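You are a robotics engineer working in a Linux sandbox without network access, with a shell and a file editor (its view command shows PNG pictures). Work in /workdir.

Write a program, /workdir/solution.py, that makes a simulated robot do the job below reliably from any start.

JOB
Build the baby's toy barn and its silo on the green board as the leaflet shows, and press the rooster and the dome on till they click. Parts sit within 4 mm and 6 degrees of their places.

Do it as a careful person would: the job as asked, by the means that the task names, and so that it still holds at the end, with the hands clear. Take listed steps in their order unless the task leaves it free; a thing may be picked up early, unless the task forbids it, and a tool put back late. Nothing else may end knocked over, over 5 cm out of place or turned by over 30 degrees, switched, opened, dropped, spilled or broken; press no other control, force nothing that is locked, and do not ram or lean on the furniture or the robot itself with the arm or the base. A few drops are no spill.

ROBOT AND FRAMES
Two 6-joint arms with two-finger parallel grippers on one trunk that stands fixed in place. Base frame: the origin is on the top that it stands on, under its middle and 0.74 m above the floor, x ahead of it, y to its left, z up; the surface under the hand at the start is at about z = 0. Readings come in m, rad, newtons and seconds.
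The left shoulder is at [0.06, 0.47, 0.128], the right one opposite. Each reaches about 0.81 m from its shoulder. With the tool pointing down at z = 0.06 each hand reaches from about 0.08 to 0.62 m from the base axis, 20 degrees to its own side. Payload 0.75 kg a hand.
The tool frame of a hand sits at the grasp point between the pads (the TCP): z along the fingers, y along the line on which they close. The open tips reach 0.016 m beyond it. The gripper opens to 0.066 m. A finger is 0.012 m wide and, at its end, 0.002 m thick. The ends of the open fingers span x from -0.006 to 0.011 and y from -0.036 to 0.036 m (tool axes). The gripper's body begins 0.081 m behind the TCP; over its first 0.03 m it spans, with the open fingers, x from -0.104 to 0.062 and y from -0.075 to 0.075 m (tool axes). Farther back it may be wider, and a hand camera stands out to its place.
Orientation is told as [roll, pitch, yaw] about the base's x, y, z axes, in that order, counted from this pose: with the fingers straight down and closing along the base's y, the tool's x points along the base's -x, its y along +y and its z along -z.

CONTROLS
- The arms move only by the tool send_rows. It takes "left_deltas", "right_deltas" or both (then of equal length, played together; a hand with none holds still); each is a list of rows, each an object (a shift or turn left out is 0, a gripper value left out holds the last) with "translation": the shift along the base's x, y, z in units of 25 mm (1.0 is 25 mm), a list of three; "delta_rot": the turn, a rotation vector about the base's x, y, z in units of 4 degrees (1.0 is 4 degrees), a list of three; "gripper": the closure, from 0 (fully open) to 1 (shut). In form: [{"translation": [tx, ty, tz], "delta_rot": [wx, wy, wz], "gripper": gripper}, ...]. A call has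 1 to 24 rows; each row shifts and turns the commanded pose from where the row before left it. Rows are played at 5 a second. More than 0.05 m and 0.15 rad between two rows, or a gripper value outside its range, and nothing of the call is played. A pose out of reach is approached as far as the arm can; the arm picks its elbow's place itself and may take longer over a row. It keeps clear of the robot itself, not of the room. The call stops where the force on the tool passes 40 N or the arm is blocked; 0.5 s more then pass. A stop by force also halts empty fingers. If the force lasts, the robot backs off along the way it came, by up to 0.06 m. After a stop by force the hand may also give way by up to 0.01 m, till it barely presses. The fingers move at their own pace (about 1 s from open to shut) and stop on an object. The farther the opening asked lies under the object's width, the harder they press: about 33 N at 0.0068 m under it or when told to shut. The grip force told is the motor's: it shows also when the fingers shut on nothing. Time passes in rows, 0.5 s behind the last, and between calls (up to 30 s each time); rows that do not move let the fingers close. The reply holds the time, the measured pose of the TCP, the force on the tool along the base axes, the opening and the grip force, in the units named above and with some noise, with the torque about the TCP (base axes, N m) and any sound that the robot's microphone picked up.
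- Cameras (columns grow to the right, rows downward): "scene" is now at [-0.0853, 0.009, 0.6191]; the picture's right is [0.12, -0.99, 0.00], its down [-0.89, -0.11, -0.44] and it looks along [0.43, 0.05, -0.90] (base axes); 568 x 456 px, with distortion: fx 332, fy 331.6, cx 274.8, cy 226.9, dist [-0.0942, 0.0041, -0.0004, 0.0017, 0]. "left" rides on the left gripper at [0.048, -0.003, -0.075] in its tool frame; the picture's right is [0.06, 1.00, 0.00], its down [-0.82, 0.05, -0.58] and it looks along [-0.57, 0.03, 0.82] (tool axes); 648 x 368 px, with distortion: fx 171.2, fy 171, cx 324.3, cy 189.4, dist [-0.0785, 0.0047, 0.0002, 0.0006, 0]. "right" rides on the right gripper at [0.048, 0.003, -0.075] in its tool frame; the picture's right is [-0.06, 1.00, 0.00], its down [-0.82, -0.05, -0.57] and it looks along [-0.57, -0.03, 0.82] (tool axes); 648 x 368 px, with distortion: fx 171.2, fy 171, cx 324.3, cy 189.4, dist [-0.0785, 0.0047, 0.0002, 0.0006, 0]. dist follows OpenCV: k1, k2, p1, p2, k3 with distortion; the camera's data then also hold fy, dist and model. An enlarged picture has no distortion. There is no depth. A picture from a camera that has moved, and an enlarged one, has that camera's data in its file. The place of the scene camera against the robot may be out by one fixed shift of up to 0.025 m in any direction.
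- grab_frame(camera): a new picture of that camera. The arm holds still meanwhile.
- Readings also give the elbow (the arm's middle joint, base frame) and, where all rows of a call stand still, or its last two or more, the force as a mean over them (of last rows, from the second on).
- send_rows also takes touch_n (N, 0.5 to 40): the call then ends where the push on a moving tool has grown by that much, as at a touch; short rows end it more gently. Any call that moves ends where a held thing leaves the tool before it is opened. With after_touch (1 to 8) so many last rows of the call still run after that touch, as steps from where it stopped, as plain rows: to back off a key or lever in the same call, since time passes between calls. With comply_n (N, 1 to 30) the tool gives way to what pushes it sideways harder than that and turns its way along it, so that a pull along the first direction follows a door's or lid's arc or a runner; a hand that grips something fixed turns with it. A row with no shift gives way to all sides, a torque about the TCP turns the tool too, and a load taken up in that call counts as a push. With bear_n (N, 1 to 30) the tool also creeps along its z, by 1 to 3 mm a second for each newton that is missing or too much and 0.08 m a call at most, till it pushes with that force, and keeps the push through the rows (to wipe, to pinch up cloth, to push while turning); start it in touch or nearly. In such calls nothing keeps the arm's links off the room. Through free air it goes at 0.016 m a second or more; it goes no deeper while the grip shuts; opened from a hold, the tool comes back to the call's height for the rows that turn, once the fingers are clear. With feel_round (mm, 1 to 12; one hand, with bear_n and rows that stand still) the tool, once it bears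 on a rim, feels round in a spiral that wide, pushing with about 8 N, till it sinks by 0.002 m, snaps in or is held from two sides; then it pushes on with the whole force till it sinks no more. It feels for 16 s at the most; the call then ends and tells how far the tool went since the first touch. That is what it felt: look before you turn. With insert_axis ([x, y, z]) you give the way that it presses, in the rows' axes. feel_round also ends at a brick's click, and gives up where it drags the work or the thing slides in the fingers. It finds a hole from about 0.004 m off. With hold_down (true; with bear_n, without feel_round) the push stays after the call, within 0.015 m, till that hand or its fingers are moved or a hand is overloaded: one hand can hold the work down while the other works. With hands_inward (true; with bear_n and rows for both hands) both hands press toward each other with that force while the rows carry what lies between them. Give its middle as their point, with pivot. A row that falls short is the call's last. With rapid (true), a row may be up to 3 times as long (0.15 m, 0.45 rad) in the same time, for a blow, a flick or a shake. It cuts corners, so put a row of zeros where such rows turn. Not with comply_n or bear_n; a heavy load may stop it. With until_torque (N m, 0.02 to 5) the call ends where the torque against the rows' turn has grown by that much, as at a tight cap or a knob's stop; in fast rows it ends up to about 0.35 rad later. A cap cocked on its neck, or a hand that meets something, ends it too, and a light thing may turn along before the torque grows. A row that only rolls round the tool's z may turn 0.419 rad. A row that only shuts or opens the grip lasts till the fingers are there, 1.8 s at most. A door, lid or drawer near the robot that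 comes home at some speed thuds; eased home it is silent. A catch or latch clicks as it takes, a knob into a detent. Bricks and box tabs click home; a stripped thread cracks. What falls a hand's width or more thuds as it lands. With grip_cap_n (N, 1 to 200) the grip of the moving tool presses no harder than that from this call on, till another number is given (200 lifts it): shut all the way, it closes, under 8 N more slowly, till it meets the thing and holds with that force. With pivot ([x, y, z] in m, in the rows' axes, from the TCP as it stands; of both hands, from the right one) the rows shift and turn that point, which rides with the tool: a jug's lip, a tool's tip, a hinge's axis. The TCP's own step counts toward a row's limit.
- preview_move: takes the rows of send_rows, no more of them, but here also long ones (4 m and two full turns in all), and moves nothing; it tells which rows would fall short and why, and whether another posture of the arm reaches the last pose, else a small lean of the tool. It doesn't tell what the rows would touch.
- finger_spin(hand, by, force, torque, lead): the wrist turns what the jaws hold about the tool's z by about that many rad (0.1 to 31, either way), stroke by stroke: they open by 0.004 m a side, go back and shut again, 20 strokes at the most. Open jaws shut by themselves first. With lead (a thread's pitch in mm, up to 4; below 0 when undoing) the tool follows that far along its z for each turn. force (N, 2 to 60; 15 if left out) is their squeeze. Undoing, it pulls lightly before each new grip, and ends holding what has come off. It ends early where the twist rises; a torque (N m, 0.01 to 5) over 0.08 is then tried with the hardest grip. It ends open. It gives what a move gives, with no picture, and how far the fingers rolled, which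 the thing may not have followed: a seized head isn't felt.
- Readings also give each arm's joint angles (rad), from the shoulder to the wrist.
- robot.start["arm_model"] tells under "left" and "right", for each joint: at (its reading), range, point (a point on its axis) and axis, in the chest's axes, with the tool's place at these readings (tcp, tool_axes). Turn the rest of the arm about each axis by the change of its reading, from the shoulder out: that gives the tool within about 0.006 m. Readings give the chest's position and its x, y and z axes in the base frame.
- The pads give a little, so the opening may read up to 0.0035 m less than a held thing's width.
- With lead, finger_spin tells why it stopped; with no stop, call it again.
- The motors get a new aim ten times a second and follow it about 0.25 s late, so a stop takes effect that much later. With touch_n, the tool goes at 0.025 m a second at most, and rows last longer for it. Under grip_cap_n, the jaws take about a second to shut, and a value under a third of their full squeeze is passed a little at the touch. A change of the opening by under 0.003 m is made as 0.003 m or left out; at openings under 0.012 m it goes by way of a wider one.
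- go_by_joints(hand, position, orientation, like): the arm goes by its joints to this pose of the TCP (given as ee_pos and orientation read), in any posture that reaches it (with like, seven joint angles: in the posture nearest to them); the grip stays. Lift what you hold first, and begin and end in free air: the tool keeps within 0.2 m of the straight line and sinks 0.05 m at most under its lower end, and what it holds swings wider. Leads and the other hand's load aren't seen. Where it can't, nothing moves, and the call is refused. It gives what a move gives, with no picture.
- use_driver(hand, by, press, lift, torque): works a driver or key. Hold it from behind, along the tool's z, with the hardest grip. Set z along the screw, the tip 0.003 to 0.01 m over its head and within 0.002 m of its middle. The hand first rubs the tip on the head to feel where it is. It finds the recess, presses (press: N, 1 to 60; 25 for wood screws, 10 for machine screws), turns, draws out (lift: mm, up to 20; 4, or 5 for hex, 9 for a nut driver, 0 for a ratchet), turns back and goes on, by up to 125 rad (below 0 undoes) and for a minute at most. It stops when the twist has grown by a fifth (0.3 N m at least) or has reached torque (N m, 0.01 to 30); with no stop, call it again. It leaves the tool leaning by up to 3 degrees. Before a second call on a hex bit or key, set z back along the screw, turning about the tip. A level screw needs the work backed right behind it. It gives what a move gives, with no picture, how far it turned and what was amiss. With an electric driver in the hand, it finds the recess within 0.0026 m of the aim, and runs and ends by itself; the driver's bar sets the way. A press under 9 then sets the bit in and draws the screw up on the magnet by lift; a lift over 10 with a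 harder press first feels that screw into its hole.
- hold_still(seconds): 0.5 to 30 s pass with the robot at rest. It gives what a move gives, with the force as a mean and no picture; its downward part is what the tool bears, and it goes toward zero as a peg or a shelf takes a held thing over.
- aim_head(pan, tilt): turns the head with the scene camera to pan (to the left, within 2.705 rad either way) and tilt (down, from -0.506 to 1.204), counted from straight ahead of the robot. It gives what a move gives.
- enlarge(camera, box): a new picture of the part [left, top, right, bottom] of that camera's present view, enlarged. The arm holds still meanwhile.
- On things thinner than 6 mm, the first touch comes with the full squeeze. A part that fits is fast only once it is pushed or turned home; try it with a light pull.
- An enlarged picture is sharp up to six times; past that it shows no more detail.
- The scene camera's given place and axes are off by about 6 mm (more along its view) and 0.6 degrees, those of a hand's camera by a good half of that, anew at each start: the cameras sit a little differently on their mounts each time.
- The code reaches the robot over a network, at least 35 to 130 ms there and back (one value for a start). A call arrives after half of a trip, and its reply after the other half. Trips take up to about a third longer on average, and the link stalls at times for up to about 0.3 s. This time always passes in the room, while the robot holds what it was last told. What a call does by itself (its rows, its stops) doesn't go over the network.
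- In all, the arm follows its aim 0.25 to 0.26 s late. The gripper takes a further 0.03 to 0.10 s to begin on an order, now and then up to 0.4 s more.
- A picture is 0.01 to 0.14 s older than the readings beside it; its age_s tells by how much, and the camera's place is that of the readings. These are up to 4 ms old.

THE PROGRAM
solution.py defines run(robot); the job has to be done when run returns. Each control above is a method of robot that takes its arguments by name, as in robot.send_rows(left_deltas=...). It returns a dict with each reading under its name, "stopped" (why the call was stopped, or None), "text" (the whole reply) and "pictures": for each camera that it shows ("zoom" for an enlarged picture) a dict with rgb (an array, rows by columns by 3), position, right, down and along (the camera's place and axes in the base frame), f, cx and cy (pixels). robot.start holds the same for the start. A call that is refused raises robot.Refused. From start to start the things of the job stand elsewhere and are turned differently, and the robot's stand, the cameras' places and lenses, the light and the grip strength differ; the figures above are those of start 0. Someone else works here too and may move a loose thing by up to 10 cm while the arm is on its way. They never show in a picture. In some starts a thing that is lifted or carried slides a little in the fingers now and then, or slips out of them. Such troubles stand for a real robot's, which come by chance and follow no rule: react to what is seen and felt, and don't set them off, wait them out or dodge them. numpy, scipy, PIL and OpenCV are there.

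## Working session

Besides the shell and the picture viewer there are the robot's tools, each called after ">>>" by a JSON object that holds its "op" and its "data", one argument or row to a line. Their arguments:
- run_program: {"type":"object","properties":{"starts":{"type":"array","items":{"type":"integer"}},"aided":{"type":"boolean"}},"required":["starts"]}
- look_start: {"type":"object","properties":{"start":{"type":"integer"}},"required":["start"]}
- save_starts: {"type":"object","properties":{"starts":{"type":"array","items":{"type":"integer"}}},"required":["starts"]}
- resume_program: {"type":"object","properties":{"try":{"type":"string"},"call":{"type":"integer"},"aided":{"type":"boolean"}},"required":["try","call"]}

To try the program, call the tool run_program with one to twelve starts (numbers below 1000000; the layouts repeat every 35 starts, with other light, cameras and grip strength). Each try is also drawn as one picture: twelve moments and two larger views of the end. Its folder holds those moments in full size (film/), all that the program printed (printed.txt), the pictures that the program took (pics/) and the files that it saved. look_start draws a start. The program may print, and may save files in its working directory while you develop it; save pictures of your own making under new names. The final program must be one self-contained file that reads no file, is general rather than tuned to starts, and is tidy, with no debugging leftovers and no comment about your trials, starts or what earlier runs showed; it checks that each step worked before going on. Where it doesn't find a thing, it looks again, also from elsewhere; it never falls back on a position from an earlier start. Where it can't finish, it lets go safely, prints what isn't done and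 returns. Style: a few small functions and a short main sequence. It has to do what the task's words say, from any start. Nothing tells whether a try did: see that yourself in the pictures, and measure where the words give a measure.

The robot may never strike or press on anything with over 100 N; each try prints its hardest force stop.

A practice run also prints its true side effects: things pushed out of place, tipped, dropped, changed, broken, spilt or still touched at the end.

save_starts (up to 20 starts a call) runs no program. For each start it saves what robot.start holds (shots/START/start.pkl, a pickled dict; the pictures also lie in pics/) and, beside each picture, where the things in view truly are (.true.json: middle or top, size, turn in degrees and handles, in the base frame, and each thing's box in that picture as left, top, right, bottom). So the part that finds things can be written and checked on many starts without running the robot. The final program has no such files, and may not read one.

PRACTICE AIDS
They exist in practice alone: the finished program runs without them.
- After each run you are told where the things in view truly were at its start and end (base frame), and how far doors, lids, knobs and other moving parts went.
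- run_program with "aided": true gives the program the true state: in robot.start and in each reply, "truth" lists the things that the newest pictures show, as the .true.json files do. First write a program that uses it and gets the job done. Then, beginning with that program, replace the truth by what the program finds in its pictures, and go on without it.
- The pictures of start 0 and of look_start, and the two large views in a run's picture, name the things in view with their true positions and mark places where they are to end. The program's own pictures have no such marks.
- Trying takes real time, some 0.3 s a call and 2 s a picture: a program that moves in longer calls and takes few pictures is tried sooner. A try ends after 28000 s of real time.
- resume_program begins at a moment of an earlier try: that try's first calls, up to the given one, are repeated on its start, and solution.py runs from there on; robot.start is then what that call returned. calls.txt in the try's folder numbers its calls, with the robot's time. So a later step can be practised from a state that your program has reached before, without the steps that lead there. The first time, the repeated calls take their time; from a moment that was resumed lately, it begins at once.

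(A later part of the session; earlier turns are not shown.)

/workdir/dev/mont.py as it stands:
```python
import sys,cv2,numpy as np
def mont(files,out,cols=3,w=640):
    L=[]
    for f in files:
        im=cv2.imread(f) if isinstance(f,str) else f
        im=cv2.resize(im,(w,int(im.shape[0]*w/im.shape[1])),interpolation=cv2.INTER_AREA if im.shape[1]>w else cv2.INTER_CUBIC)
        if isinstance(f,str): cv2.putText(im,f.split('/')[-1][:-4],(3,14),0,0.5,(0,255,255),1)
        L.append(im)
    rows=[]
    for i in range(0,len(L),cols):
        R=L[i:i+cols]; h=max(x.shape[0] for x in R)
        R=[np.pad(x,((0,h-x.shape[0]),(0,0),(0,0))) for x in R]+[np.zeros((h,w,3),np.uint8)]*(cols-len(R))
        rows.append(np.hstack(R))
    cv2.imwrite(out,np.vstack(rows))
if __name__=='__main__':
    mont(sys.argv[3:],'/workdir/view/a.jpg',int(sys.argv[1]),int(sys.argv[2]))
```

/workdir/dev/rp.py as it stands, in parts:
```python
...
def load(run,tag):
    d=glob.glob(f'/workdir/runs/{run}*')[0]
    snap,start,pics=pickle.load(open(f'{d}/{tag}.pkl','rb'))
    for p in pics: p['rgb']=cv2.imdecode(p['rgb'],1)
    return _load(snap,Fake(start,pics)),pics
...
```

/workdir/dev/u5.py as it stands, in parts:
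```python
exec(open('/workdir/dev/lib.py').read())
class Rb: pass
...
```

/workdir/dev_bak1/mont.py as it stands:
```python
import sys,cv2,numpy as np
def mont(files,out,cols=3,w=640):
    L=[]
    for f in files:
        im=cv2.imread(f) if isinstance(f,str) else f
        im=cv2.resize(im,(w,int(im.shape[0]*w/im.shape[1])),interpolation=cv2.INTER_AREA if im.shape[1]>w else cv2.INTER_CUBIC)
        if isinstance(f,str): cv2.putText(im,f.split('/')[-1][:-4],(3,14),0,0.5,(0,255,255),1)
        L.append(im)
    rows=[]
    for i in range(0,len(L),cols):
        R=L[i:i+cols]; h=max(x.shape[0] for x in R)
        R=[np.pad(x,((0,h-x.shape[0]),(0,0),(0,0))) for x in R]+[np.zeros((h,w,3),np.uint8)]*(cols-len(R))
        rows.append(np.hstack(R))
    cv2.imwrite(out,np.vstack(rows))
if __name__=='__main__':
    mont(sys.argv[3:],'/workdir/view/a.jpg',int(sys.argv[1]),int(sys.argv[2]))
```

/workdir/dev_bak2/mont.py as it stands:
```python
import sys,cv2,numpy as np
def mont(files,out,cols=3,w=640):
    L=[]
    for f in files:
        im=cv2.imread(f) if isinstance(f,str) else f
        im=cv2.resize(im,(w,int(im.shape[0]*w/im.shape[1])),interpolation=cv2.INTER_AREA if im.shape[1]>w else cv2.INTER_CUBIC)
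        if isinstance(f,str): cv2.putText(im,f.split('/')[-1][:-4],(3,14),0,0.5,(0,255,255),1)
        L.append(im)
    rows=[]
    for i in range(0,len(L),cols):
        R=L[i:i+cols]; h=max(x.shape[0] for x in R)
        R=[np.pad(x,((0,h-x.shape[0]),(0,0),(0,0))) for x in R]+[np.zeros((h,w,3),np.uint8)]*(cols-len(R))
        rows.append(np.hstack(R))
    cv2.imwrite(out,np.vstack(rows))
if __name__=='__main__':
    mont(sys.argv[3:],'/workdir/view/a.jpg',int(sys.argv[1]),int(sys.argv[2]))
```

>>> {"op": "run_program", "data": {
  "starts": [1,56,61,59,65,42,49,51,60,66,69,48],
  "aided": true
}}

```text
start 1: the program ran to its end; ended at 1133 s after 807 calls; force stops 0; side effects: none; picture: runs/023_start1/film.png
truly, at the start (base frame, m): barn board middle [0.304, -0.158, 0.065], turned 171.0 degrees; window wall middle [0.309, 0.152, 0.05], turned -85.0 degrees; end wall middle [0.259, 0.148, 0.05], turned -85.0 degrees; end wall middle [0.209, 0.144, 0.05], turned -85.0 degrees; door wall middle [0.159, 0.139, 0.05], turned -85.0 degrees; corner post middle [0.204, 0.302, 0.055], turned -66.0 degrees; corner post middle [0.256, 0.325, 0.055], turned -66.0 degrees; corner post middle [0.307, 0.347, 0.055], turned -66.0 degrees; corner post middle [0.358, 0.37, 0.055], turned -66.0 degrees; barn roof middle [0.38, -0.392, 0.049], turned -94.0 degrees; silo drum middle [0.22, -0.004, 0.024], turned -130.0 degrees; silo drum middle [0.179, -0.388, 0.024], turned -167.0 degrees; rooster vane middle [0.213, -0.494, 0.006], turned -166.0 degrees; silo dome middle [0.555, -0.472, 0.017], turned 41.0 degrees; slotted stand middle [0.234, 0.146, 0.011], turned -85.0 degrees; farm animals box middle [0.725, -0.57, 0.07], turned -97.0 degrees
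truly, at the end (base frame, m): barn board middle [0.305, -0.158, 0.065], turned 171.0 degrees; window wall middle [0.337, -0.212, 0.064], turned 171.0 degrees; end wall middle [0.275, -0.153, 0.064], turned -99.0 degrees; end wall middle [0.413, -0.175, 0.064], turned -99.0 degrees; door wall middle [0.352, -0.116, 0.064], turned 171.0 degrees; corner post middle [0.421, -0.128, 0.058], turned 171.0 degrees; corner post middle [0.283, -0.106, 0.058], turned 81.0 degrees; corner post middle [0.406, -0.222, 0.058], turned 171.0 degrees; corner post middle [0.268, -0.201, 0.058], turned 81.0 degrees; barn roof middle [0.345, -0.164, 0.149], turned -9.0 degrees; silo drum middle [0.206, -0.143, 0.046], turned -41.0 degrees; silo drum middle [0.206, -0.143, 0.094], turned -59.0 degrees; rooster vane middle [0.347, -0.164, 0.214], turned 172.0 degrees; silo dome middle [0.206, -0.143, 0.135], turned 89.0 degrees; post holder middle [0.279, 0.341, 0.01], turned -67.0 degrees
Mishap: the left arm has no clear way
Stopped: not found: drum
Not done: drum

start 56: the program ran to its end; ended at 923 s after 714 calls; force stops 0; side effects: none; picture: runs/023_start56/film.png
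truly, at the start (base frame, m): barn board middle [0.231, 0.023, 0.065], turned -78.0 degrees; window wall middle [0.423, 0.271, 0.05], turned -91.0 degrees; end wall middle [0.373, 0.271, 0.05], turned -91.0 degrees; end wall middle [0.323, 0.272, 0.05], turned -91.0 degrees; door wall middle [0.273, 0.272, 0.05], turned -91.0 degrees; corner post middle [0.26, 0.42, 0.055], turned -90.0 degrees; corner post middle [0.316, 0.42, 0.055], turned -90.0 degrees; corner post middle [0.372, 0.42, 0.055], turned -90.0 degrees; corner post middle [0.428, 0.419, 0.055], turned -90.0 degrees; barn roof middle [0.367, -0.299, 0.049], turned -77.0 degrees; silo drum middle [0.43, -0.046, 0.024], turned 61.0 degrees; silo drum middle [0.215, -0.219, 0.024], turned 150.0 degrees; rooster vane middle [0.198, -0.455, 0.006], turned -180.0 degrees; silo dome middle [0.416, -0.496, 0.017], turned 9.0 degrees; slotted stand middle [0.348, 0.272, 0.011], turned -91.0 degrees; barn leaflet middle [0.614, -0.019, 0.133], turned -97.0 degrees
truly, at the end (base frame, m): barn board middle [0.231, 0.023, 0.065], turned -78.0 degrees; window wall middle [0.27, 0.073, 0.064], turned 102.0 degrees; end wall middle [0.21, 0.132, 0.064], turned 12.0 degrees; end wall middle [0.237, -0.005, 0.064], turned 12.0 degrees; door wall middle [0.177, 0.053, 0.064], turned -78.0 degrees; corner post middle [0.191, -0.016, 0.058], turned 102.0 degrees; corner post middle [0.285, 0.004, 0.058], turned 102.0 degrees; corner post middle [0.162, 0.121, 0.058], turned 102.0 degrees; corner post middle [0.256, 0.141, 0.058], turned 102.0 degrees; barn roof middle [0.223, 0.062, 0.149], turned -78.0 degrees; silo drum middle [0.252, -0.075, 0.094], turned 161.0 degrees; silo drum middle [0.252, -0.074, 0.046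], turned -86.0 degrees; rooster vane middle [0.223, 0.064, 0.214], turned -79.0 degrees; silo dome middle [0.252, -0.075, 0.135], turned 69.0 degrees; post holder middle [0.343, 0.42, 0.01], turned -90.0 degrees; slotted stand middle [0.347, 0.272, 0.011], turned -91.0 degrees
Done: the barn and its silo stand, and the rooster and the dome have clicked.

start 61: the program ran to its end; ended at 871 s after 643 calls; force stops 0; side effects: barn post2 is still touched; picture: runs/023_start61/film.png
truly, at the start (base frame, m): barn board middle [0.335, -0.098, 0.065], turned -117.0 degrees; window wall middle [0.386, 0.155, 0.05], turned -93.0 degrees; end wall middle [0.336, 0.157, 0.05], turned -93.0 degrees; end wall middle [0.286, 0.159, 0.05], turned -93.0 degrees; door wall middle [0.236, 0.162, 0.05], turned -93.0 degrees; corner post middle [0.18, 0.399, 0.055], turned -121.0 degrees; corner post middle [0.227, 0.37, 0.055], turned -121.0 degrees; corner post middle [0.275, 0.341, 0.055], turned -121.0 degrees; corner post middle [0.323, 0.312, 0.055], turned -121.0 degrees; barn roof middle [0.459, -0.429, 0.049], turned 160.0 degrees; silo drum middle [0.257, -0.421, 0.024], turned 176.0 degrees; silo drum middle [0.1, -0.252, 0.024], turned 157.0 degrees; rooster vane middle [0.14, -0.598, 0.006], turned 18.0 degrees; silo dome middle [0.398, -0.582, 0.017], turned -92.0 degrees; slotted stand middle [0.311, 0.158, 0.011], turned -93.0 degrees; barn leaflet middle [0.637, -0.017, 0.133], turned -99.0 degrees
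truly, at the end (base frame, m): barn board middle [0.335, -0.097, 0.065], turned -117.0 degrees; window wall middle [0.396, -0.083, 0.064], turned -117.0 degrees; end wall middle [0.386, 0.0, 0.064], turned -27.0 degrees; end wall middle [0.162, -0.042, 0.003], turned -124.0 degrees; door wall middle [0.236, 0.162, 0.05], turned -93.0 degrees; corner post middle [0.364, -0.146, 0.058], turned -28.0 degrees; corner post middle [0.248, -0.467, 0.342], turned -163.0 degrees; corner post middle [0.343, 0.023, 0.058], turned -117.0 degrees; corner post middle [0.428, -0.021, 0.058], turned 63.0 degrees; barn roof middle [0.459, -0.429, 0.049], turned 160.0 degrees; silo drum middle [0.257, -0.421, 0.024], turned 176.0 degrees; silo drum middle [0.1, -0.252, 0.024], turned 157.0 degrees; rooster vane middle [0.14, -0.598, 0.006], turned 18.0 degrees; silo dome middle [0.398, -0.582, 0.017], turned -92.0 degrees; post holder middle [0.248, 0.357, 0.01], turned -121.0 degrees
Mishap: the end wall sticks on its way down
Mishap: no hand got a good hold of the post
Stopped: there is no spot for the post
Not done: post, post, end wall, door wall, roof, rooster, drum, drum, dome

start 59: the program ran to its end; ended at 975 s after 792 calls; force stops 0; side effects: none; picture: runs/023_start59/film.png
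truly, at the start (base frame, m): barn board middle [0.26, 0.084, 0.065], turned -98.0 degrees; window wall middle [0.375, 0.383, 0.05], turned -85.0 degrees; end wall middle [0.325, 0.378, 0.05], turned -85.0 degrees; end wall middle [0.275, 0.374, 0.05], turned -85.0 degrees; door wall middle [0.225, 0.369, 0.05], turned -85.0 degrees; corner post middle [0.288, 0.531, 0.055], turned -77.0 degrees; corner post middle [0.342, 0.544, 0.055], turned -77.0 degrees; corner post middle [0.397, 0.557, 0.055], turned -77.0 degrees; corner post middle [0.451, 0.57, 0.055], turned -77.0 degrees; barn roof middle [0.421, -0.183, 0.049], turned -88.0 degrees; silo drum middle [0.416, -0.335, 0.024], turned 66.0 degrees; silo drum middle [0.458, 0.049, 0.024], turned 157.0 degrees; rooster vane middle [0.171, -0.352, 0.006], turned -170.0 degrees; silo dome middle [0.275, -0.237, 0.017], turned -101.0 degrees; slotted stand middle [0.3, 0.376, 0.011], turned -85.0 degrees; post holder middle [0.369, 0.55, 0.01], turned -77.0 degrees
truly, at the end (base frame, m): barn board middle [0.26, 0.084, 0.065], turned -98.0 degrees; window wall middle [0.314, 0.116, 0.064], turned 82.0 degrees; end wall middle [0.276, 0.192, 0.064], turned 171.0 degrees; end wall middle [0.256, 0.055, 0.064], turned -8.0 degrees; door wall middle [0.219, 0.131, 0.064], turned -98.0 degrees; corner post middle [0.209, 0.061, 0.058], turned 82.0 degrees; corner post middle [0.303, 0.047, 0.058], turned 82.0 degrees; corner post middle [0.229, 0.2, 0.058], turned 82.0 degrees; corner post middle [0.324, 0.186, 0.058], turned 82.0 degrees; barn roof middle [0.265, 0.124, 0.149], turned -98.0 degrees; silo drum middle [0.246, -0.014, 0.046], turned 106.0 degrees; silo drum middle [0.245, -0.015, 0.094], turned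 166.0 degrees; rooster vane middle [0.265, 0.126, 0.214], turned -98.0 degrees; silo dome middle [0.246, -0.015, 0.135], turned 126.0 degrees; slotted stand middle [0.299, 0.376, 0.011], turned -85.0 degrees; post holder middle [0.368, 0.55, 0.01], turned -77.0 degrees
Mishap: the dome is not home yet
Done: the barn and its silo stand, and the rooster and the dome have clicked.

start 65: the program ran to its end; ended at 781 s after 627 calls; force stops 0; side effects: barn vane is still touched; picture: runs/023_start65/film.png
truly, at the start (base frame, m): barn board middle [0.362, 0.015, 0.065], turned 82.0 degrees; window wall middle [0.358, 0.27, 0.05], turned -92.0 degrees; end wall middle [0.308, 0.272, 0.05], turned -92.0 degrees; end wall middle [0.258, 0.274, 0.05], turned -92.0 degrees; door wall middle [0.208, 0.275, 0.05], turned -92.0 degrees; corner post middle [0.272, 0.478, 0.055], turned -116.0 degrees; corner post middle [0.322, 0.454, 0.055], turned -116.0 degrees; corner post middle [0.372, 0.43, 0.055], turned -116.0 degrees; corner post middle [0.423, 0.405, 0.055], turned -116.0 degrees; barn roof middle [0.528, -0.305, 0.049], turned 1.0 degrees; silo drum middle [0.091, -0.149, 0.024], turned -94.0 degrees; silo drum middle [0.285, -0.515, 0.024], turned 172.0 degrees; rooster vane middle [0.2, -0.245, 0.006], turned 80.0 degrees; silo dome middle [0.14, -0.36, 0.017], turned 15.0 degrees; slotted stand middle [0.283, 0.273, 0.011], turned -92.0 degrees; barn leaflet middle [0.632, 0.013, 0.133], turned -97.0 degrees
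truly, at the end (base frame, m): barn board middle [0.362, 0.015, 0.065], turned 82.0 degrees; window wall middle [0.309, -0.017, 0.064], turned -99.0 degrees; end wall middle [0.346, -0.093, 0.064], turned -9.0 degrees; end wall middle [0.367, 0.045, 0.064], turned 172.0 degrees; door wall middle [0.404, -0.031, 0.064], turned 81.0 degrees; corner post middle [0.298, -0.086, 0.058], turned 172.0 degrees; corner post middle [0.394, -0.1, 0.058], turned 172.0 degrees; corner post middle [0.415, 0.039, 0.058], turned 82.0 degrees; corner post middle [0.319, 0.052, 0.058], turned -9.0 degrees; barn roof middle [0.356, -0.023, 0.149], turned 82.0 degrees; silo drum middle [0.091, -0.149, 0.024], turned -94.0 degrees; silo drum middle [0.285, -0.515, 0.024], turned 172.0 degrees; rooster vane middle [0.253, 0.475, 0.32], turned -179.0 degrees; silo dome middle [0.14, -0.36, 0.017], turned 15.0 degrees; post holder middle [0.346, 0.442, 0.01], turned -116.0 degrees; slotted stand middle [0.284, 0.273, 0.011], turned -92.0 degrees
Mishap: the rooster is not where it was
Mishap: the left arm was stopped: stopped in row 1 (right hand): the held thing left the tool; the commanded pose is now the measured one
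Stopped: not found: rooster
Not done: rooster, drum, drum, dome

start 42: the program ran to its end; ended at 901 s after 728 calls; force stops 0; side effects: none; picture: runs/023_start42/film.png
truly, at the start (base frame, m): barn board middle [0.344, 0.128, 0.065], turned -93.0 degrees; window wall middle [0.424, 0.366, 0.05], turned -94.0 degrees; end wall middle [0.374, 0.37, 0.05], turned -94.0 degrees; end wall middle [0.324, 0.374, 0.05], turned -94.0 degrees; door wall middle [0.275, 0.378, 0.05], turned -94.0 degrees; corner post middle [0.219, 0.584, 0.055], turned -112.0 degrees; corner post middle [0.271, 0.563, 0.055], turned -112.0 degrees; corner post middle [0.322, 0.542, 0.055], turned -112.0 degrees; corner post middle [0.374, 0.521, 0.055], turned -112.0 degrees; barn roof middle [0.317, -0.159, 0.049], turned -94.0 degrees; silo drum middle [0.297, -0.384, 0.024], turned -17.0 degrees; silo drum middle [0.064, -0.154, 0.024], turned 73.0 degrees; rooster vane middle [0.093, -0.293, 0.006], turned -153.0 degrees; silo dome middle [0.561, -0.304, 0.017], turned -91.0 degrees; slotted stand middle [0.349, 0.372, 0.011], turned -94.0 degrees; post holder middle [0.296, 0.552, 0.01], turned -112.0 degrees
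truly, at the end (base frame, m): barn board middle [0.344, 0.128, 0.065], turned -93.0 degrees; window wall middle [0.394, 0.165, 0.064], turned 87.0 degrees; end wall middle [0.349, 0.238, 0.064], turned 177.0 degrees; end wall middle [0.342, 0.098, 0.064], turned -3.0 degrees; door wall middle [0.298, 0.171, 0.064], turned -93.0 degrees; corner post middle [0.295, 0.1, 0.058], turned 87.0 degrees; corner post middle [0.39, 0.096, 0.058], turned 177.0 degrees; corner post middle [0.301, 0.24, 0.058], turned 87.0 degrees; corner post middle [0.397, 0.235, 0.058], turned 87.0 degrees; barn roof middle [0.346, 0.167, 0.149], turned -93.0 degrees; silo drum middle [0.339, 0.028, 0.094], turned -27.0 degrees; silo drum middle [0.339, 0.029, 0.046], turned 42.0 degrees; rooster vane middle [0.346, 0.169, 0.214], turned -92.0 degrees; silo dome middle [0.339, 0.028, 0.135], turned 74.0 degrees; post holder middle [0.295, 0.552, 0.01], turned -112.0 degrees; slotted stand middle [0.347, 0.373, 0.011], turned -94.0 degrees
Done: the barn and its silo stand, and the rooster and the dome have clicked.

start 49: the program ran to its end; ended at 1277 s after 912 calls; force stops 0; side effects: none; picture: runs/023_start49/film.png
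truly, at the start (base frame, m): barn board middle [0.354, -0.112, 0.065], turned 74.0 degrees; window wall middle [0.338, 0.144, 0.05], turned -87.0 degrees; end wall middle [0.288, 0.141, 0.05], turned -87.0 degrees; end wall middle [0.238, 0.139, 0.05], turned -87.0 degrees; door wall middle [0.188, 0.136, 0.05], turned -87.0 degrees; corner post middle [0.295, 0.306, 0.055], turned -53.0 degrees; corner post middle [0.339, 0.34, 0.055], turned -53.0 degrees; corner post middle [0.384, 0.374, 0.055], turned -53.0 degrees; corner post middle [0.428, 0.408, 0.055], turned -53.0 degrees; barn roof middle [0.414, -0.393, 0.049], turned 97.0 degrees; silo drum middle [0.139, -0.087, 0.024], turned 108.0 degrees; silo drum middle [0.25, -0.534, 0.024], turned 109.0 degrees; rooster vane middle [0.262, -0.45, 0.006], turned -67.0 degrees; silo dome middle [0.394, -0.537, 0.017], turned 99.0 degrees; slotted stand middle [0.263, 0.14, 0.011], turned -87.0 degrees; barn leaflet middle [0.638, -0.037, 0.133], turned -85.0 degrees
truly, at the end (base frame, m): barn board middle [0.304, -0.101, 0.065], turned 73.0 degrees; window wall middle [0.246, -0.126, 0.064], turned -107.0 degrees; end wall middle [0.312, -0.071, 0.064], turned 163.0 degrees; end wall middle [0.271, -0.205, 0.064], turned 163.0 degrees; door wall middle [0.338, -0.152, 0.064], turned -107.0 degrees; corner post middle [0.226, -0.192, 0.058], turned 163.0 degrees; corner post middle [0.358, -0.086, 0.058], turned -107.0 degrees; corner post middle [0.267, -0.058, 0.058], turned -17.0 degrees; corner post middle [0.318, -0.219, 0.058], turned 163.0 degrees; barn roof middle [0.291, -0.139, 0.149], turned 73.0 degrees; silo drum middle [0.333, -0.005, 0.046], turned 52.0 degrees; silo drum middle [0.333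, -0.005, 0.094], turned -10.0 degrees; rooster vane middle [0.29, -0.141, 0.214], turned 73.0 degrees; silo dome middle [0.333, -0.005, 0.135], turned 150.0 degrees; post holder middle [0.361, 0.357, 0.01], turned -53.0 degrees
Mishap: the board or the post is not where it was
Mishap: the left arm has no clear way
Mishap: the drum is not where it was
Stopped: not found: drum
Not done: drum

start 51: the program ran to its end; ended at 1075 s after 790 calls; force stops 0; side effects: none; picture: runs/023_start51/film.png
truly, at the start (base frame, m): barn board middle [0.249, -0.08, 0.065], turned 27.0 degrees; window wall middle [0.442, 0.162, 0.05], turned -86.0 degrees; end wall middle [0.392, 0.159, 0.05], turned -86.0 degrees; end wall middle [0.342, 0.155, 0.05], turned -86.0 degrees; door wall middle [0.293, 0.152, 0.05], turned -86.0 degrees; corner post middle [0.247, 0.366, 0.055], turned -99.0 degrees; corner post middle [0.303, 0.358, 0.055], turned -99.0 degrees; corner post middle [0.358, 0.349, 0.055], turned -99.0 degrees; corner post middle [0.413, 0.341, 0.055], turned -99.0 degrees; barn roof middle [0.343, -0.357, 0.049], turned 83.0 degrees; silo drum middle [0.055, -0.312, 0.024], turned -27.0 degrees; silo drum middle [0.204, -0.414, 0.024], turned -23.0 degrees; rooster vane middle [0.219, -0.291, 0.006], turned 103.0 degrees; silo dome middle [0.298, -0.54, 0.017], turned -174.0 degrees; slotted stand middle [0.367, 0.157, 0.011], turned -86.0 degrees; post holder middle [0.33, 0.353, 0.01], turned -99.0 degrees
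truly, at the end (base frame, m): barn board middle [0.249, -0.08, 0.065], turned 27.0 degrees; window wall middle [0.192, -0.056, 0.064], turned -153.0 degrees; end wall middle [0.151, -0.13, 0.064], turned -64.0 degrees; end wall middle [0.275, -0.066, 0.064], turned -63.0 degrees; door wall middle [0.236, -0.14, 0.064], turned -153.0 degrees; corner post middle [0.298, -0.109, 0.058], turned -63.0 degrees; corner post middle [0.254, -0.023, 0.058], turned 117.0 degrees; corner post middle [0.173, -0.173, 0.058], turned -62.0 degrees; corner post middle [0.129, -0.087, 0.058], turned -153.0 degrees; barn roof middle [0.214, -0.097, 0.149], turned -153.0 degrees; silo drum middle [0.338, -0.035, 0.046], turned -64.0 degrees; silo drum middle [0.339, -0.035, 0.094], turned 118.0 degrees; rooster vane middle [0.212, -0.098, 0.214], turned 27.0 degrees; silo dome middle [0.338, -0.035, 0.135], turned 153.0 degrees; post holder middle [0.33, 0.353, 0.01], turned -99.0 degrees
Mishap: the drum is not where it was
Stopped: not found: drum
Not done: drum

start 60: the program ran to its end; ended at 1146 s after 846 calls; force stops 0; side effects: none; picture: runs/023_start60/film.png
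truly, at the start (base frame, m): barn board middle [0.251, -0.145, 0.065], turned -3.0 degrees; window wall middle [0.336, 0.089, 0.05], turned -78.0 degrees; end wall middle [0.287, 0.079, 0.05], turned -78.0 degrees; end wall middle [0.238, 0.068, 0.05], turned -78.0 degrees; door wall middle [0.189, 0.057, 0.05], turned -78.0 degrees; corner post middle [0.217, 0.305, 0.055], turned -62.0 degrees; corner post middle [0.267, 0.331, 0.055], turned -62.0 degrees; corner post middle [0.316, 0.358, 0.055], turned -62.0 degrees; corner post middle [0.365, 0.384, 0.055], turned -62.0 degrees; barn roof middle [0.386, -0.356, 0.049], turned -96.0 degrees; silo drum middle [0.204, -0.546, 0.024], turned 3.0 degrees; silo drum middle [0.28, -0.561, 0.024], turned 52.0 degrees; rooster vane middle [0.217, -0.37, 0.006], turned 115.0 degrees; silo dome middle [0.481, -0.535, 0.017], turned 155.0 degrees; slotted stand middle [0.263, 0.073, 0.011], turned -78.0 degrees; barn leaflet middle [0.631, -0.149, 0.133], turned -89.0 degrees
truly, at the end (base frame, m): barn board middle [0.253, -0.146, 0.065], turned -2.0 degrees; window wall middle [0.215, -0.096, 0.064], turned 178.0 degrees; end wall middle [0.283, -0.146, 0.064], turned -92.0 degrees; end wall middle [0.144, -0.141, 0.064], turned -92.0 degrees; door wall middle [0.212, -0.191, 0.064], turned -2.0 degrees; corner post middle [0.281, -0.194, 0.058], turned 88.0 degrees; corner post middle [0.285, -0.098, 0.058], turned -2.0 degrees; corner post middle [0.142, -0.19, 0.058], turned -2.0 degrees; corner post middle [0.145, -0.094, 0.058], turned -2.0 degrees; barn roof middle [0.214, -0.144, 0.149], turned 178.0 degrees; silo drum middle [0.353, -0.149, 0.094], turned -2.0 degrees; silo drum middle [0.353, -0.149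, 0.046], turned -26.0 degrees; rooster vane middle [0.212, -0.144, 0.214], turned -1.0 degrees; silo dome middle [0.353, -0.149, 0.135], turned 146.0 degrees; post holder middle [0.29, 0.345, 0.01], turned -62.0 degrees
Mishap: the dome is not home yet
Done: the barn and its silo stand, and the rooster and the dome have clicked.

start 66: the program ran to its end; ended at 1138 s after 861 calls; force stops 0; side effects: none; picture: runs/023_start66/film.png
truly, at the start (base frame, m): barn board middle [0.287, -0.001, 0.065], turned 24.0 degrees; window wall middle [0.401, 0.233, 0.05], turned -86.0 degrees; end wall middle [0.352, 0.229, 0.05], turned -86.0 degrees; end wall middle [0.302, 0.225, 0.05], turned -86.0 degrees; door wall middle [0.252, 0.221, 0.05], turned -86.0 degrees; corner post middle [0.339, 0.414, 0.055], turned -107.0 degrees; corner post middle [0.392, 0.398, 0.055], turned -107.0 degrees; corner post middle [0.446, 0.382, 0.055], turned -107.0 degrees; corner post middle [0.499, 0.366, 0.055], turned -107.0 degrees; barn roof middle [0.401, -0.242, 0.049], turned -90.0 degrees; silo drum middle [0.174, -0.289, 0.024], turned 3.0 degrees; silo drum middle [0.211, -0.551, 0.024], turned -48.0 degrees; rooster vane middle [0.309, -0.506, 0.006], turned 93.0 degrees; silo dome middle [0.312, -0.376, 0.017], turned -93.0 degrees; slotted stand middle [0.327, 0.227, 0.011], turned -86.0 degrees; barn leaflet middle [0.602, -0.042, 0.133], turned -87.0 degrees
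truly, at the end (base frame, m): barn board middle [0.287, -0.001, 0.065], turned 24.0 degrees; window wall middle [0.231, 0.027, 0.064], turned 24.0 degrees; end wall middle [0.186, -0.045, 0.064], turned 114.0 degrees; end wall middle [0.314, 0.012, 0.064], turned 114.0 degrees; door wall middle [0.27, -0.06, 0.064], turned -156.0 degrees; corner post middle [0.206, -0.089, 0.058], turned -156.0 degrees; corner post middle [0.334, -0.032, 0.058], turned 114.0 degrees; corner post middle [0.295, 0.056, 0.058], turned -66.0 degrees; corner post middle [0.167, -0.002, 0.058], turned -156.0 degrees; barn roof middle [0.25, -0.016, 0.149], turned -156.0 degrees; silo drum middle [0.379, 0.04, 0.046], turned 168.0 degrees; silo drum middle [0.379, 0.04, 0.094], turned 156.0 degrees; rooster vane middle [0.248, -0.017, 0.214], turned 25.0 degrees; silo dome middle [0.378, 0.04, 0.135], turned 29.0 degrees; post holder middle [0.413, 0.392, 0.01], turned -107.0 degrees; slotted stand middle [0.324, 0.227, 0.011], turned -85.0 degrees
Done: the barn and its silo stand, and the rooster and the dome have clicked.

start 69: the program ran to its end; ended at 1460 s after 1341 calls; force stops 1, the hardest at 40 N; side effects: none; picture: runs/023_start69/film.png
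truly, at the start (base frame, m): barn board middle [0.172, -0.076, 0.065], turned 83.0 degrees; window wall middle [0.394, 0.187, 0.05], turned -82.0 degrees; end wall middle [0.344, 0.18, 0.05], turned -82.0 degrees; end wall middle [0.295, 0.174, 0.05], turned -82.0 degrees; door wall middle [0.245, 0.167, 0.05], turned -82.0 degrees; corner post middle [0.253, 0.372, 0.055], turned -101.0 degrees; corner post middle [0.308, 0.361, 0.055], turned -101.0 degrees; corner post middle [0.363, 0.35, 0.055], turned -101.0 degrees; corner post middle [0.417, 0.339, 0.055], turned -101.0 degrees; barn roof middle [0.363, -0.478, 0.049], turned 1.0 degrees; silo drum middle [0.195, -0.414, 0.024], turned 56.0 degrees; silo drum middle [0.341, -0.171, 0.024], turned 116.0 degrees; rooster vane middle [0.287, -0.335, 0.006], turned -139.0 degrees; silo dome middle [0.522, -0.458, 0.017], turned -140.0 degrees; slotted stand middle [0.319, 0.177, 0.011], turned -82.0 degrees; barn leaflet middle [0.619, -0.148, 0.133], turned -95.0 degrees
truly, at the end (base frame, m): barn board middle [0.171, -0.074, 0.065], turned 84.0 degrees; window wall middle [0.119, -0.108, 0.064], turned -96.0 degrees; end wall middle [0.158, -0.183, 0.064], turned 173.0 degrees; end wall middle [0.174, -0.029, 0.064], turned -165.0 degrees; door wall middle [0.346, 0.016, 0.064], turned -16.0 degrees; corner post middle [0.222, -0.049, 0.058], turned 173.0 degrees; corner post middle [0.126, -0.039, 0.058], turned 176.0 degrees; corner post middle [0.206, -0.189, 0.058], turned -6.0 degrees; corner post middle [0.11, -0.178, 0.058], turned -7.0 degrees; barn roof middle [0.363, -0.478, 0.049], turned 1.0 degrees; silo drum middle [0.195, -0.414, 0.024], turned 56.0 degrees; silo drum middle [0.341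, -0.171, 0.024], turned 116.0 degrees; rooster vane middle [0.287, -0.335, 0.006], turned -139.0 degrees; silo dome middle [0.522, -0.458, 0.017], turned -140.0 degrees; post holder middle [0.331, 0.356, 0.01], turned -102.0 degrees; slotted stand middle [0.319, 0.177, 0.011], turned -83.0 degrees
Mishap: the left arm was stopped: stopped in row 2 (left hand): the force on the tool passed its limit at 40 N (the readings are from after the stop); the commanded pose is now the measured one
Mishap: the post did not go in
Mishap: the end wall is not where it was
Mishap: the end wall is not where it was
Mishap: the end wall is not where it was
Mishap: the end wall is not where it was
Mishap: the end wall is not where it was
Mishap: the end wall is not where it was
Mishap: the end wall is not where it was
Mishap: the end wall is not where it was
Mishap: the end wall is not where it was
Mishap: the end wall is not where it was
Mishap: the end wall is not where it was
Mishap: the end wall is not where it was
Mishap: the end wall is not where it was
Mishap: the end wall is not where it was
Mishap: the end wall is not where it was
Mishap: the end wall is not where it was
Mishap: the end wall is not where it was
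Mishap: the end wall is not where it was
Stopped: too many mishaps
Not done: end wall, door wall, roof, rooster, drum, drum, dome

start 48: the program ran to its end; ended at 1161 s after 846 calls; force stops 0; side effects: none; picture: runs/023_start48/film.png
truly, at the start (base frame, m): barn board middle [0.249, 0.102, 0.065], turned 37.0 degrees; window wall middle [0.424, 0.378, 0.05], turned -90.0 degrees; end wall middle [0.374, 0.377, 0.05], turned -90.0 degrees; end wall middle [0.324, 0.377, 0.05], turned -90.0 degrees; door wall middle [0.274, 0.377, 0.05], turned -90.0 degrees; corner post middle [0.196, 0.548, 0.055], turned -86.0 degrees; corner post middle [0.252, 0.552, 0.055], turned -86.0 degrees; corner post middle [0.307, 0.557, 0.055], turned -86.0 degrees; corner post middle [0.363, 0.561, 0.055], turned -86.0 degrees; barn roof middle [0.438, -0.326, 0.049], turned -174.0 degrees; silo drum middle [0.369, -0.19, 0.024], turned 100.0 degrees; silo drum middle [0.157, -0.31, 0.024], turned -42.0 degrees; rooster vane middle [0.283, -0.349, 0.006], turned -54.0 degrees; silo dome middle [0.273, -0.145, 0.017], turned -51.0 degrees; slotted stand middle [0.349, 0.377, 0.011], turned -90.0 degrees; barn leaflet middle [0.622, 0.065, 0.133], turned -103.0 degrees
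truly, at the end (base frame, m): barn board middle [0.249, 0.101, 0.065], turned 36.0 degrees; window wall middle [0.189, 0.116, 0.064], turned 36.0 degrees; end wall middle [0.162, 0.036, 0.064], turned -53.0 degrees; end wall middle [0.274, 0.119, 0.064], turned -53.0 degrees; door wall middle [0.247, 0.039, 0.064], turned -144.0 degrees; corner post middle [0.303, 0.081, 0.058], turned -144.0 degrees; corner post middle [0.245, 0.158, 0.058], turned -53.0 degrees; corner post middle [0.19, -0.003, 0.058], turned -144.0 degrees; corner post middle [0.133, 0.075, 0.058], turned -144.0 degrees; barn roof middle [0.218, 0.078, 0.149], turned 37.0 degrees; silo drum middle [0.33, 0.16, 0.046], turned 114.0 degrees; silo drum middle [0.33, 0.161, 0.094], turned -126.0 degrees; rooster vane middle [0.216, 0.077, 0.214], turned 37.0 degrees; silo dome middle [0.33, 0.161, 0.135], turned 171.0 degrees; post holder middle [0.278, 0.554, 0.01], turned -86.0 degrees; slotted stand middle [0.348, 0.377, 0.011], turned -90.0 degrees
Mishap: the drum is not where it was
Mishap: the dome has slid too far in the fingers
Done: the barn and its silo stand, and the rooster and the dome have clicked.
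```

```bash
cd /workdir
for s in 1 49 51; do echo "--- $s"; grep -nE 'Mishap|^S[0-9]|RECOVER|Stopped' runs/023_start$s/log.txt | tail -n +9 | cut -c1-130; done; echo; grep -B4 -A1 'drum is not where' runs/023_start51/log.txt | cut -c1-200
```

```text
--- 1
51:Mishap: the left arm has no clear way
52:==== RECOVER call 125 t203
354:==== RECOVER call 769 t1064
355:S160 c780 drum False [ 193.  -175.8   25. ] yaw 170.0 up 0.00 pics 0 None
356:S161 c782 drum False [ 192.4 -177.6   25. ] yaw 170.0 up 0.00 pics 0 None
357:S162 c784 drum False [ 195.6 -172.7   25. ] yaw 170.0 up 0.00 pics 0 None
358:S163 c786 drum False [0. 0. 0.] yaw 0.0 up 1.00 pics 0 right
359:S164 c788 drum False [0. 0. 0.] yaw 0.0 up 1.00 pics 0 right
360:S165 c790 drum False [0. 0. 0.] yaw 0.0 up 1.00 pics 0 right
361:S166 c792 drum False [ 191.3 -181.    25. ] yaw 170.0 up 0.00 pics 0 right
362:S167 c795 drum False [0. 0. 0.] yaw 0.0 up 1.00 pics 0 left
363:S168 c797 drum False [0. 0. 0.] yaw 0.0 up 1.00 pics 0 left
364:S169 c800 drum False [ 180.3 -174.1   34.1] yaw 69.5 up 0.01 pics 1 left
365:S170 c803 drum False [ 192.6 -186.3   28.1] yaw 101.5 up -0.00 pics 1 left
366:Stopped: not found: drum
--- 49
17:S017 c57 drum False [ 257.  -550.8   -1.9] yaw -1.2 up 1.00 pics 2 None
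18:S018 c59 drum False [ 256.  -549.5   -0.5] yaw -2.7 up 1.00 pics 2 None
19:S019 c60 dome True [ 401.  -554.    -1.7] yaw 1.6 up 1.00 pics 1 None
20:S020 c63 drum False [ 147.  -118.2   25. ] yaw 160.0 up 0.00 pics 1 None
21:S021 c64 drum False [ 147.  -118.2   25. ] yaw 160.0 up 0.00 pics 1 None
22:S022 c67 drum True [ 253.6 -541.5    0.6] yaw -6.6 up 1.00 pics 1 right
23:S023 c67 drum False [0. 0. 0.] yaw 0.0 up 1.00 pics 0 right
24:S024 c69 drum False [0. 0. 0.] yaw 0.0 up 1.00 pics 0 right
25:S025 c72 drum False [ 144.5 -135.4   28.2] yaw 159.1 up -0.00 pics 1 right
26:S026 c75 drum True [147.6 -95.7   2.1] yaw 7.1 up 1.00 pics 1 right
34:Mishap: the board or the post is not where it was
35:==== RECOVER call 95 t134
36:S031 c113 board True [ 312.5 -110.5   -0.1] yaw 72.9 up 1.00 pics 1 None
106:Mishap: the left arm has no clear way
107:==== RECOVER call 258 t389
317:Mishap: the drum is not where it was
318:==== RECOVER call 723 t993
390:==== RECOVER call 875 t1210
391:S183 c885 drum False [328.  -43.2  25. ] yaw 170.0 up 0.00 pics 0 None
392:S184 c887 drum False [329.5 -40.6  25. ] yaw 170.0 up 0.00 pics 0 None
393:S185 c889 drum False [327.6 -39.   25. ] yaw 170.0 up 0.00 pics 0 None
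394:S186 c891 drum False [0. 0. 0.] yaw 0.0 up 1.00 pics 0 right
395:S187 c893 drum False [0. 0. 0.] yaw 0.0 up 1.00 pics 0 right
396:S188 c895 drum False [0. 0. 0.] yaw 0.0 up 1.00 pics 0 right
397:S189 c897 drum False [0. 0. 0.] yaw 0.0 up 1.00 pics 0 right
398:S190 c901 drum False [0. 0. 0.] yaw 0.0 up 1.00 pics 0 left
399:S191 c903 drum False [0. 0. 0.] yaw 0.0 up 1.00 pics 0 left
400:S192 c905 drum False [320.5 -48.7  25. ] yaw 170.0 up 0.00 pics 0 left
401:S193 c907 drum False [0. 0. 0.] yaw 0.0 up 1.00 pics 0 left
402:Stopped: not found: drum
--- 51
299:Mishap: the drum is not where it was
300:==== RECOVER call 653 t882
301:S140 c665 drum True [ 265.4 -367.3    0.6] yaw 7.7 up 1.00 pics 1 None
346:==== RECOVER call 752 t1007
347:S159 c763 drum False [0. 0. 0.] yaw 0.0 up 1.00 pics 0 None
348:S160 c765 drum False [0. 0. 0.] yaw 0.0 up 1.00 pics 0 None
349:S161 c767 drum False [0. 0. 0.] yaw 0.0 up 1.00 pics 0 None
350:S162 c769 drum False [0. 0. 0.] yaw 0.0 up 1.00 pics 0 right
351:S163 c771 drum False [0. 0. 0.] yaw 0.0 up 1.00 pics 0 right
352:S164 c774 drum False [298.  -34.6  26.4] yaw 109.2 up 0.00 pics 1 right
353:S165 c776 drum False [0. 0. 0.] yaw 0.0 up 1.00 pics 0 right
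354:S166 c779 drum False [0. 0. 0.] yaw 0.0 up 1.00 pics 0 left
355:S167 c782 drum False [0. 0. 0.] yaw 0.0 up 1.00 pics 0 left
356:S168 c784 drum False [306.2 -70.2  25. ] yaw 170.0 up 0.00 pics 0 left
357:S169 c786 drum False [312.8 -67.1  25. ] yaw 170.0 up 0.00 pics 0 left
358:Stopped: not found: drum

PLACED drum [ -0.   -0.3   0.1   0.1   0.1 -60. ]
==== STEP 12 drum call 649 t871
LEG drum right cost 1.1 spot False axis [ 0.  0. -1.] [ 2.3  0.9 41. ]
L139 c653 t882 r hand[-1.3 -2.5 1.4 -0.4 -0. -0.5] drum[0. 0. 0. 0. 0. 0.]0.00/137,0.00/123
Mishap: the drum is not where it was
==== RECOVER call 653 t882
```

```bash
cd /workdir; awk '/STEP 7/{f=1} f' runs/023_start61/log.txt | grep -v settle | head -48 | cut -c1-235
```

```text
==== STEP 7 end wall call 398 t509
LEG end wall right cost 4.5 spot False axis [-0.6  0.  -0.8] [-0.3  0.  73.9]
L089 c402 t519 r hand[1.2 -0.9 4.5 -0. -0.1 -0.2] stand[-0.5 0.1 0.  0.  0. -0. ]0.91/361,0.92/566 end w[-0.2 0.2 -0.1 0.  0.3 0.1]0.99/122,0.81/116
L090 c405 t522 r hand[0.1 0. -0.1 0.1 -0.1 -0.1] stand[0.2 -0. -0.1 -0.  0.  0. ]0.91/327,0.91/477 end w[-0.  0.  0.1 0.2 -0. -0.1]0.99/83,0.72/152
L091 c411 t529 r hand[0.4 -0.  0.2 -0. -0.  0. ] end w[0.1 -0.2 0.3 0.1 0.1 -0. ]0.97/76,0.66/131
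L092 c416 t540 r hand[-0.4 1.2 -0.6 -0.1 -0.1 -0. ] obs[-0.1 -0.7 0.1 -0.1 -0.1 0. ] board[-0. -0.1 0.1 -0.  0.  0. ]0.95/374,0.93/164,0.97/158 end w[0.4 -0. -0.4 -0.  0. -0.1]0.91/46,0.50/131,0.95/114
   miss [-1.5 -1.2 28.3  0.6 -7.9 -0.2]
L093 c422 t546 r hand[-0.2 -0.5 0.6 0.2 0.  0.1] obs[0.3 -0.9 0.7 -0.1 -0.1 -0.1] board[0. 0. 0.2 0. 0. 0. ]0.95/148,0.93/165,0.95/130 end w[0.1 -0.4 -0.2 0.2 0.2 -0.2]0.00/0,0.38/131,0.94/131 post[0.1 0.1 -0.  0.1 -0.1 -0.2]0.94/109,0
   miss [ 0.1  1.   0.4  0.2 -0.1 -0.1]
L094 c432 t557 r hand[-0.1 -0.1 0.1 -0. -0. -0.1] obs[0.2 -0.6 -0.3 -0.1 0. -0.1] board[-0. 0. 0. -0. 0. 0.]0.95/148,0.96/165,0.97/128 end w[-0.1 -0.  0.1 0. -0. -0. ]0.00/0,0.36/131,0.97/131 post[0. 0. -0. 0. -0. -0.]0.94/107,0.90/31,
   miss [-0.6  0.3  0.9  0.   0.   0. ]
L095 c436 t562 r hand[0.4 -0.1 -0.2 -0. -0.  0. ] obs[0.1 -0.2 -0.3 0.  0. -0. ] board[0.1 -0. -0.  0. -0. -0. ]0.91/126,0.95/167,0.94/114 end w[0. -0.5 0.2 0.4 -0.1 -0.1]0.00/0,0.42/128,0.88/142 post[0.  0. -0.  0. -0.  0.1]0.98/86,0.
   sunk [ 0.3  0.5 -5.8  1.2  0.2 -0.2] F [0.  0.4 1.7]
   miss [-2.7  1.2  2.7  1.8  0.4 -0.2]
L096 c443 t570 r hand[-0. 0. -0. 0. 0. -0.] obs[-0. -0.2 -0.6 0.  0.1 -0. ] board[0.  0. -0.1 -0. -0.  0. ]0.97/92,0.93/166,0.96/108 end w[-0. -0.3 0.2 0.2 0. -0.1]0.00/0,0.44/126,0.87/141 post[-0.1 -0.  0.  0.3 -0.5 0. ]1.00/80,0.92/3
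   miss [ 0.   0.6 -0.   1.8  0.2 -0.2]
L097 c448 t576 r hand[-0.2 -0. -0.1 0. -0.  0. ] obs[-0.1 -0.1 -0.4 0.  0. -0. ] board[-0.2 -0.  0. -0.  0. -0. ]0.93/91,0.95/166,0.95/107 end w[0.1 -0.1 -0.1 0.2 0.1 0. ]0.00/0,0.50/127,0.88/141 post[-0. -0.  0. -0.1 -0.1 0.2]1.00/80,
   miss [ 0.1  0.3  0.2  1.8  0.3 -0.2]
L098 c458 t585 r hand[-0.2 0.1 0.1 -0.  0.  0. ] obs[0. -0.1 -0.3 0.  0. -0. ] board[0.2 0.1 0.1 0. -0.  0. ]0.96/90,0.93/164,0.96/108 end w[0.1 -0.3 0.1 0.2 0.1 -0. ]0.00/0,0.53/135,0.87/141 post[-0.1 -0.1 0.  0. -0.2 0.2]0.99/81,0.95
   miss [ 0.2  0.3 -0.6  1.7  0.2 -0.1]
L099 c462 t588 r hand[-0.1 0.1 -0.2 -0. -0. -0.1] obs[-0.8 -0.1 -0.4 -0.  0.  0.1] board[0.1 -0.2 0.1 0.1 0.1 -0.4]0.89/62,0.91/168,0.93/107 end w[0.2 -0.1 -0.2 0.1 0.1 -0. ]0.00/0,0.49/128,0.90/132 post[0.2 -0.3 0.  1.2 0.2 0.5]1.00/6
   sunk [ 4.1  0.8 -7.2  2.5  1.7  0.1] F [-0.8 -1.9  1.3]
   lower [ 0.8 -0.9 66.7 -0.1  0.2  0. ] F [2.2 7.5 0.7]
L100 c467 t595 r hand[-0.1 0.4 0.3 -0. -0.  0.2] obs[0.6 -0.5 -0.4 -0.  0.1 -0.1] board[-0.4 0.2 -0.1 0. -0.1 0.3]0.91/117,0.95/146,0.88/52 end w[-0.1 -0.3 0.2 0.1 0.1 -0.2]0.00/0,0.50/109,0.78/107 post[-0.3 0.1 -0. -1. -0.1 -0.2]0.98/
   lower [ 1.5 -0.3 37.5  0.4 -0.2  0.3] F [-1.1  1.9  2.1]
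L101 c471 t602 r hand[-0.1 -0.2 0.1 -0.  0. -0. ] obs[0.1 -0.6 -0.4 0.2 0.1 -0.1] board[-0. -0.  0. -0.1 -0. -0. ]0.90/81,0.97/114,0.76/51 end w[1.4 -0.7 -0.3 0.4 1.2 -0.2]0.00/0,0.38/95,0.71/117 post[-0.1 -0.3 0.  3.6 0.2 -0.1]1.00/63
   lower [ 3.2 -0.2 11.1  0.4 -1.4  0.6] F [-3.   0.4  8.8]
L102 c475 t606 r hand[-0.1 0.1 0. -0.1 -0.  0.1] obs[0.1 -0.3 -0.1 0.1 0. -0. ] board[0.1 0.  0.1 -0.  0.  0. ]0.88/74,0.98/105,0.85/39 end w[4.7 -0.8 -4.5 0.1 5.9 -0.7]0.00/0,0.13/79,0.78/107 post[0.  0.1 0.  1. -0.4 0.1]0.94/36,0.94/
   lower [ 3.7 -0.6  6.5  0.4 -5.2  1.4] F [-1.1 -0.3 11.9]
L103 c479 t612 r hand[0.2 0.4 -0.4 -0.1 -0.  0.1] obs[-0. -0.2 -0.  0.1 -0. -0. ] board[0. -0. 0. 0. -0. 0.]1.00/41,0.96/69,0.83/42 end w[4.2 -0.5 -6.  0.1 6.6 -0.4]0.00/0,0.58/38,0.71/107 post[0.  0. -0.  0.5 0.1 -0. ]0.00/0,0.86/37,0
   lower [ 4.4 -0.   5.2  0.5 -6.   0.9] F [ 0.1 -2.7 11.1]
L104 c483 t617 r hand[-0.1 -0.2 0.2 -0.1 -0. -0.1] obs[-0. -0.3 -0.1 0.1 -0. -0. ] board[0. -0.1 0.1 -0.  0. -0. ]1.00/6,1.00/42,0.65/43 end w[4. -0.6 -6.1 0.1 6.3 -0.5]0.00/0,0.05/21,0.69/104 post[0. -0.  0.  0.2 -0.  0. ]0.00/0,0.70/
   lower [ 3.9  0.5  3.7  0.6 -5.5  1. ] F [-1.5 -4.1 12. ]
L105 c487 t622 r hand[-0.  0.3 -0. -0.  0.  0. ] obs[0.3 -0.4 0.3 0.2 -0.1 0. ] board[0.3 -0.3 0. -0.  0.  0. ]1.00/5,0.92/36,0.82/50 end w[2.4 -0.8 -4.7 0.3 4.9 -0.5]0.00/0,0.19/21,0.72/124 post[-0. -0.  0.  1.3 -0.3 0. ]0.00/0,0.43/1
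   lower [ 4.3 -0.9  8.2 -0.3 -4.7 -0.3] F [-1.8 -9.2 16.8]
L106 c491 t627 r hand[-0.1 0.2 0.1 -0.1 -0.2 0.1] obs[0. -0.4 -0.3 0.  0. -0. ] board[0.2 0.2 0.1 0. -0. -0.1]1.00/6,1.00/18,0.87/54 end w[0.3 -1. -4.1 0.3 3.3 -0.3]0.00/0,0.47/15,0.72/127 post[-0. -0.1 -0.  0.9 -0.2 0. ]0.00/0,0.12/8,
   lower [ 3.6 -3.9 13.4 -1.9 -3.2  0.2] F [-1.3 -3.6 22. ]
L107 c495 t631 r hand[0.2 0. -0.1 -0.  0.  0.1] obs[0. -0.3 -0.2 0.  0. -0.1] board[-0.1 0.2 -0.1 0.  0. -0.1]1.00/11,1.00/12,0.81/59 end w[1.4 -0.2 -3.8 -0.1 3.5 -0.2]0.00/0,0.33/9,0.63/130 post[0.  0.1 0.  0.2 -0. -0.1]0.00/0,0.00/0,
Mishap: the end wall sticks on its way down
==== RECOVER call 495 t631
S108 c512 post True [ 172.8 -106.     9.5] yaw 143.7 up 0.00 pics 1 None
==== STEP 3 post call 514 t653
L109 c516 t653 r hand[0.1 -0.4 0.6 0.3 -0.1 -0.1] end w[-3.1 0.5 5.9 -0.1 -5.5 0.3]0.62/88,0.40/94
L110 c520 t661 r hand[0.5 -0.3 -0.6 0.  0.1 0.2] end w[-0.3 0.3 -2.2 -0.2 1.  0.1]0.76/101,0.49/93
LEG post left cost 27.5 spot True axis [-0.  -1.  -0.3] [ 0.   4.6 80.9]
L111 c536 t702 l hand[-0.1 4.1 2.7 0.1 -0.2 0.3] post[1. -0.7 -0.9 0.2 -0.3 0.8]0.92/265,0.84/114
L112 c539 t704 l hand[0.1 0.7 0.1 0. 0. 0.2] post[0. 0. -0. -0. 0. 0.]0.91/236,0.84/114
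L113 c552 t718 l hand[0.1 0.  0.3 -0.2 -0.2 0.1] post[-0.6 2.1 -0.9 -0.8 -0.8 -1.3]0.99/195,0.94/111
```

```bash
cd /workdir; cat > dev/raw.py <<'E'
"""raw.py RUN COLS W L099:2 L100:0,1 ... -> view/a.jpg, the saved pictures as they are"""
import sys,glob,pickle,cv2
sys.path.insert(0,'/workdir/dev')
from mont import mont
d=glob.glob(f'/workdir/runs/{sys.argv[1]}*')[0]; ims=[]
for a in sys.argv[4:]:
    tag,_,k=a.partition(':'); pics=pickle.load(open(f'{d}/{tag}.pkl','rb'))[2]
    for i in map(int,k.split(',')) if k else range(len(pics)):
        im=cv2.imdecode(pics[i]['rgb'],1); cv2.putText(im,f'{tag}:{i}',(3,22),0,.8,(0,255,255),2); ims.append(im)
mont(ims,'/workdir/view/a.jpg',int(sys.argv[2]),int(sys.argv[3]))
E
python3 dev/raw.py 023_start61 3 460 L098:2 L099:2 L100:2 L101:2 L102:2 L107:2 L099:1 L101:1 L102:1
```

```text
(no output)
```

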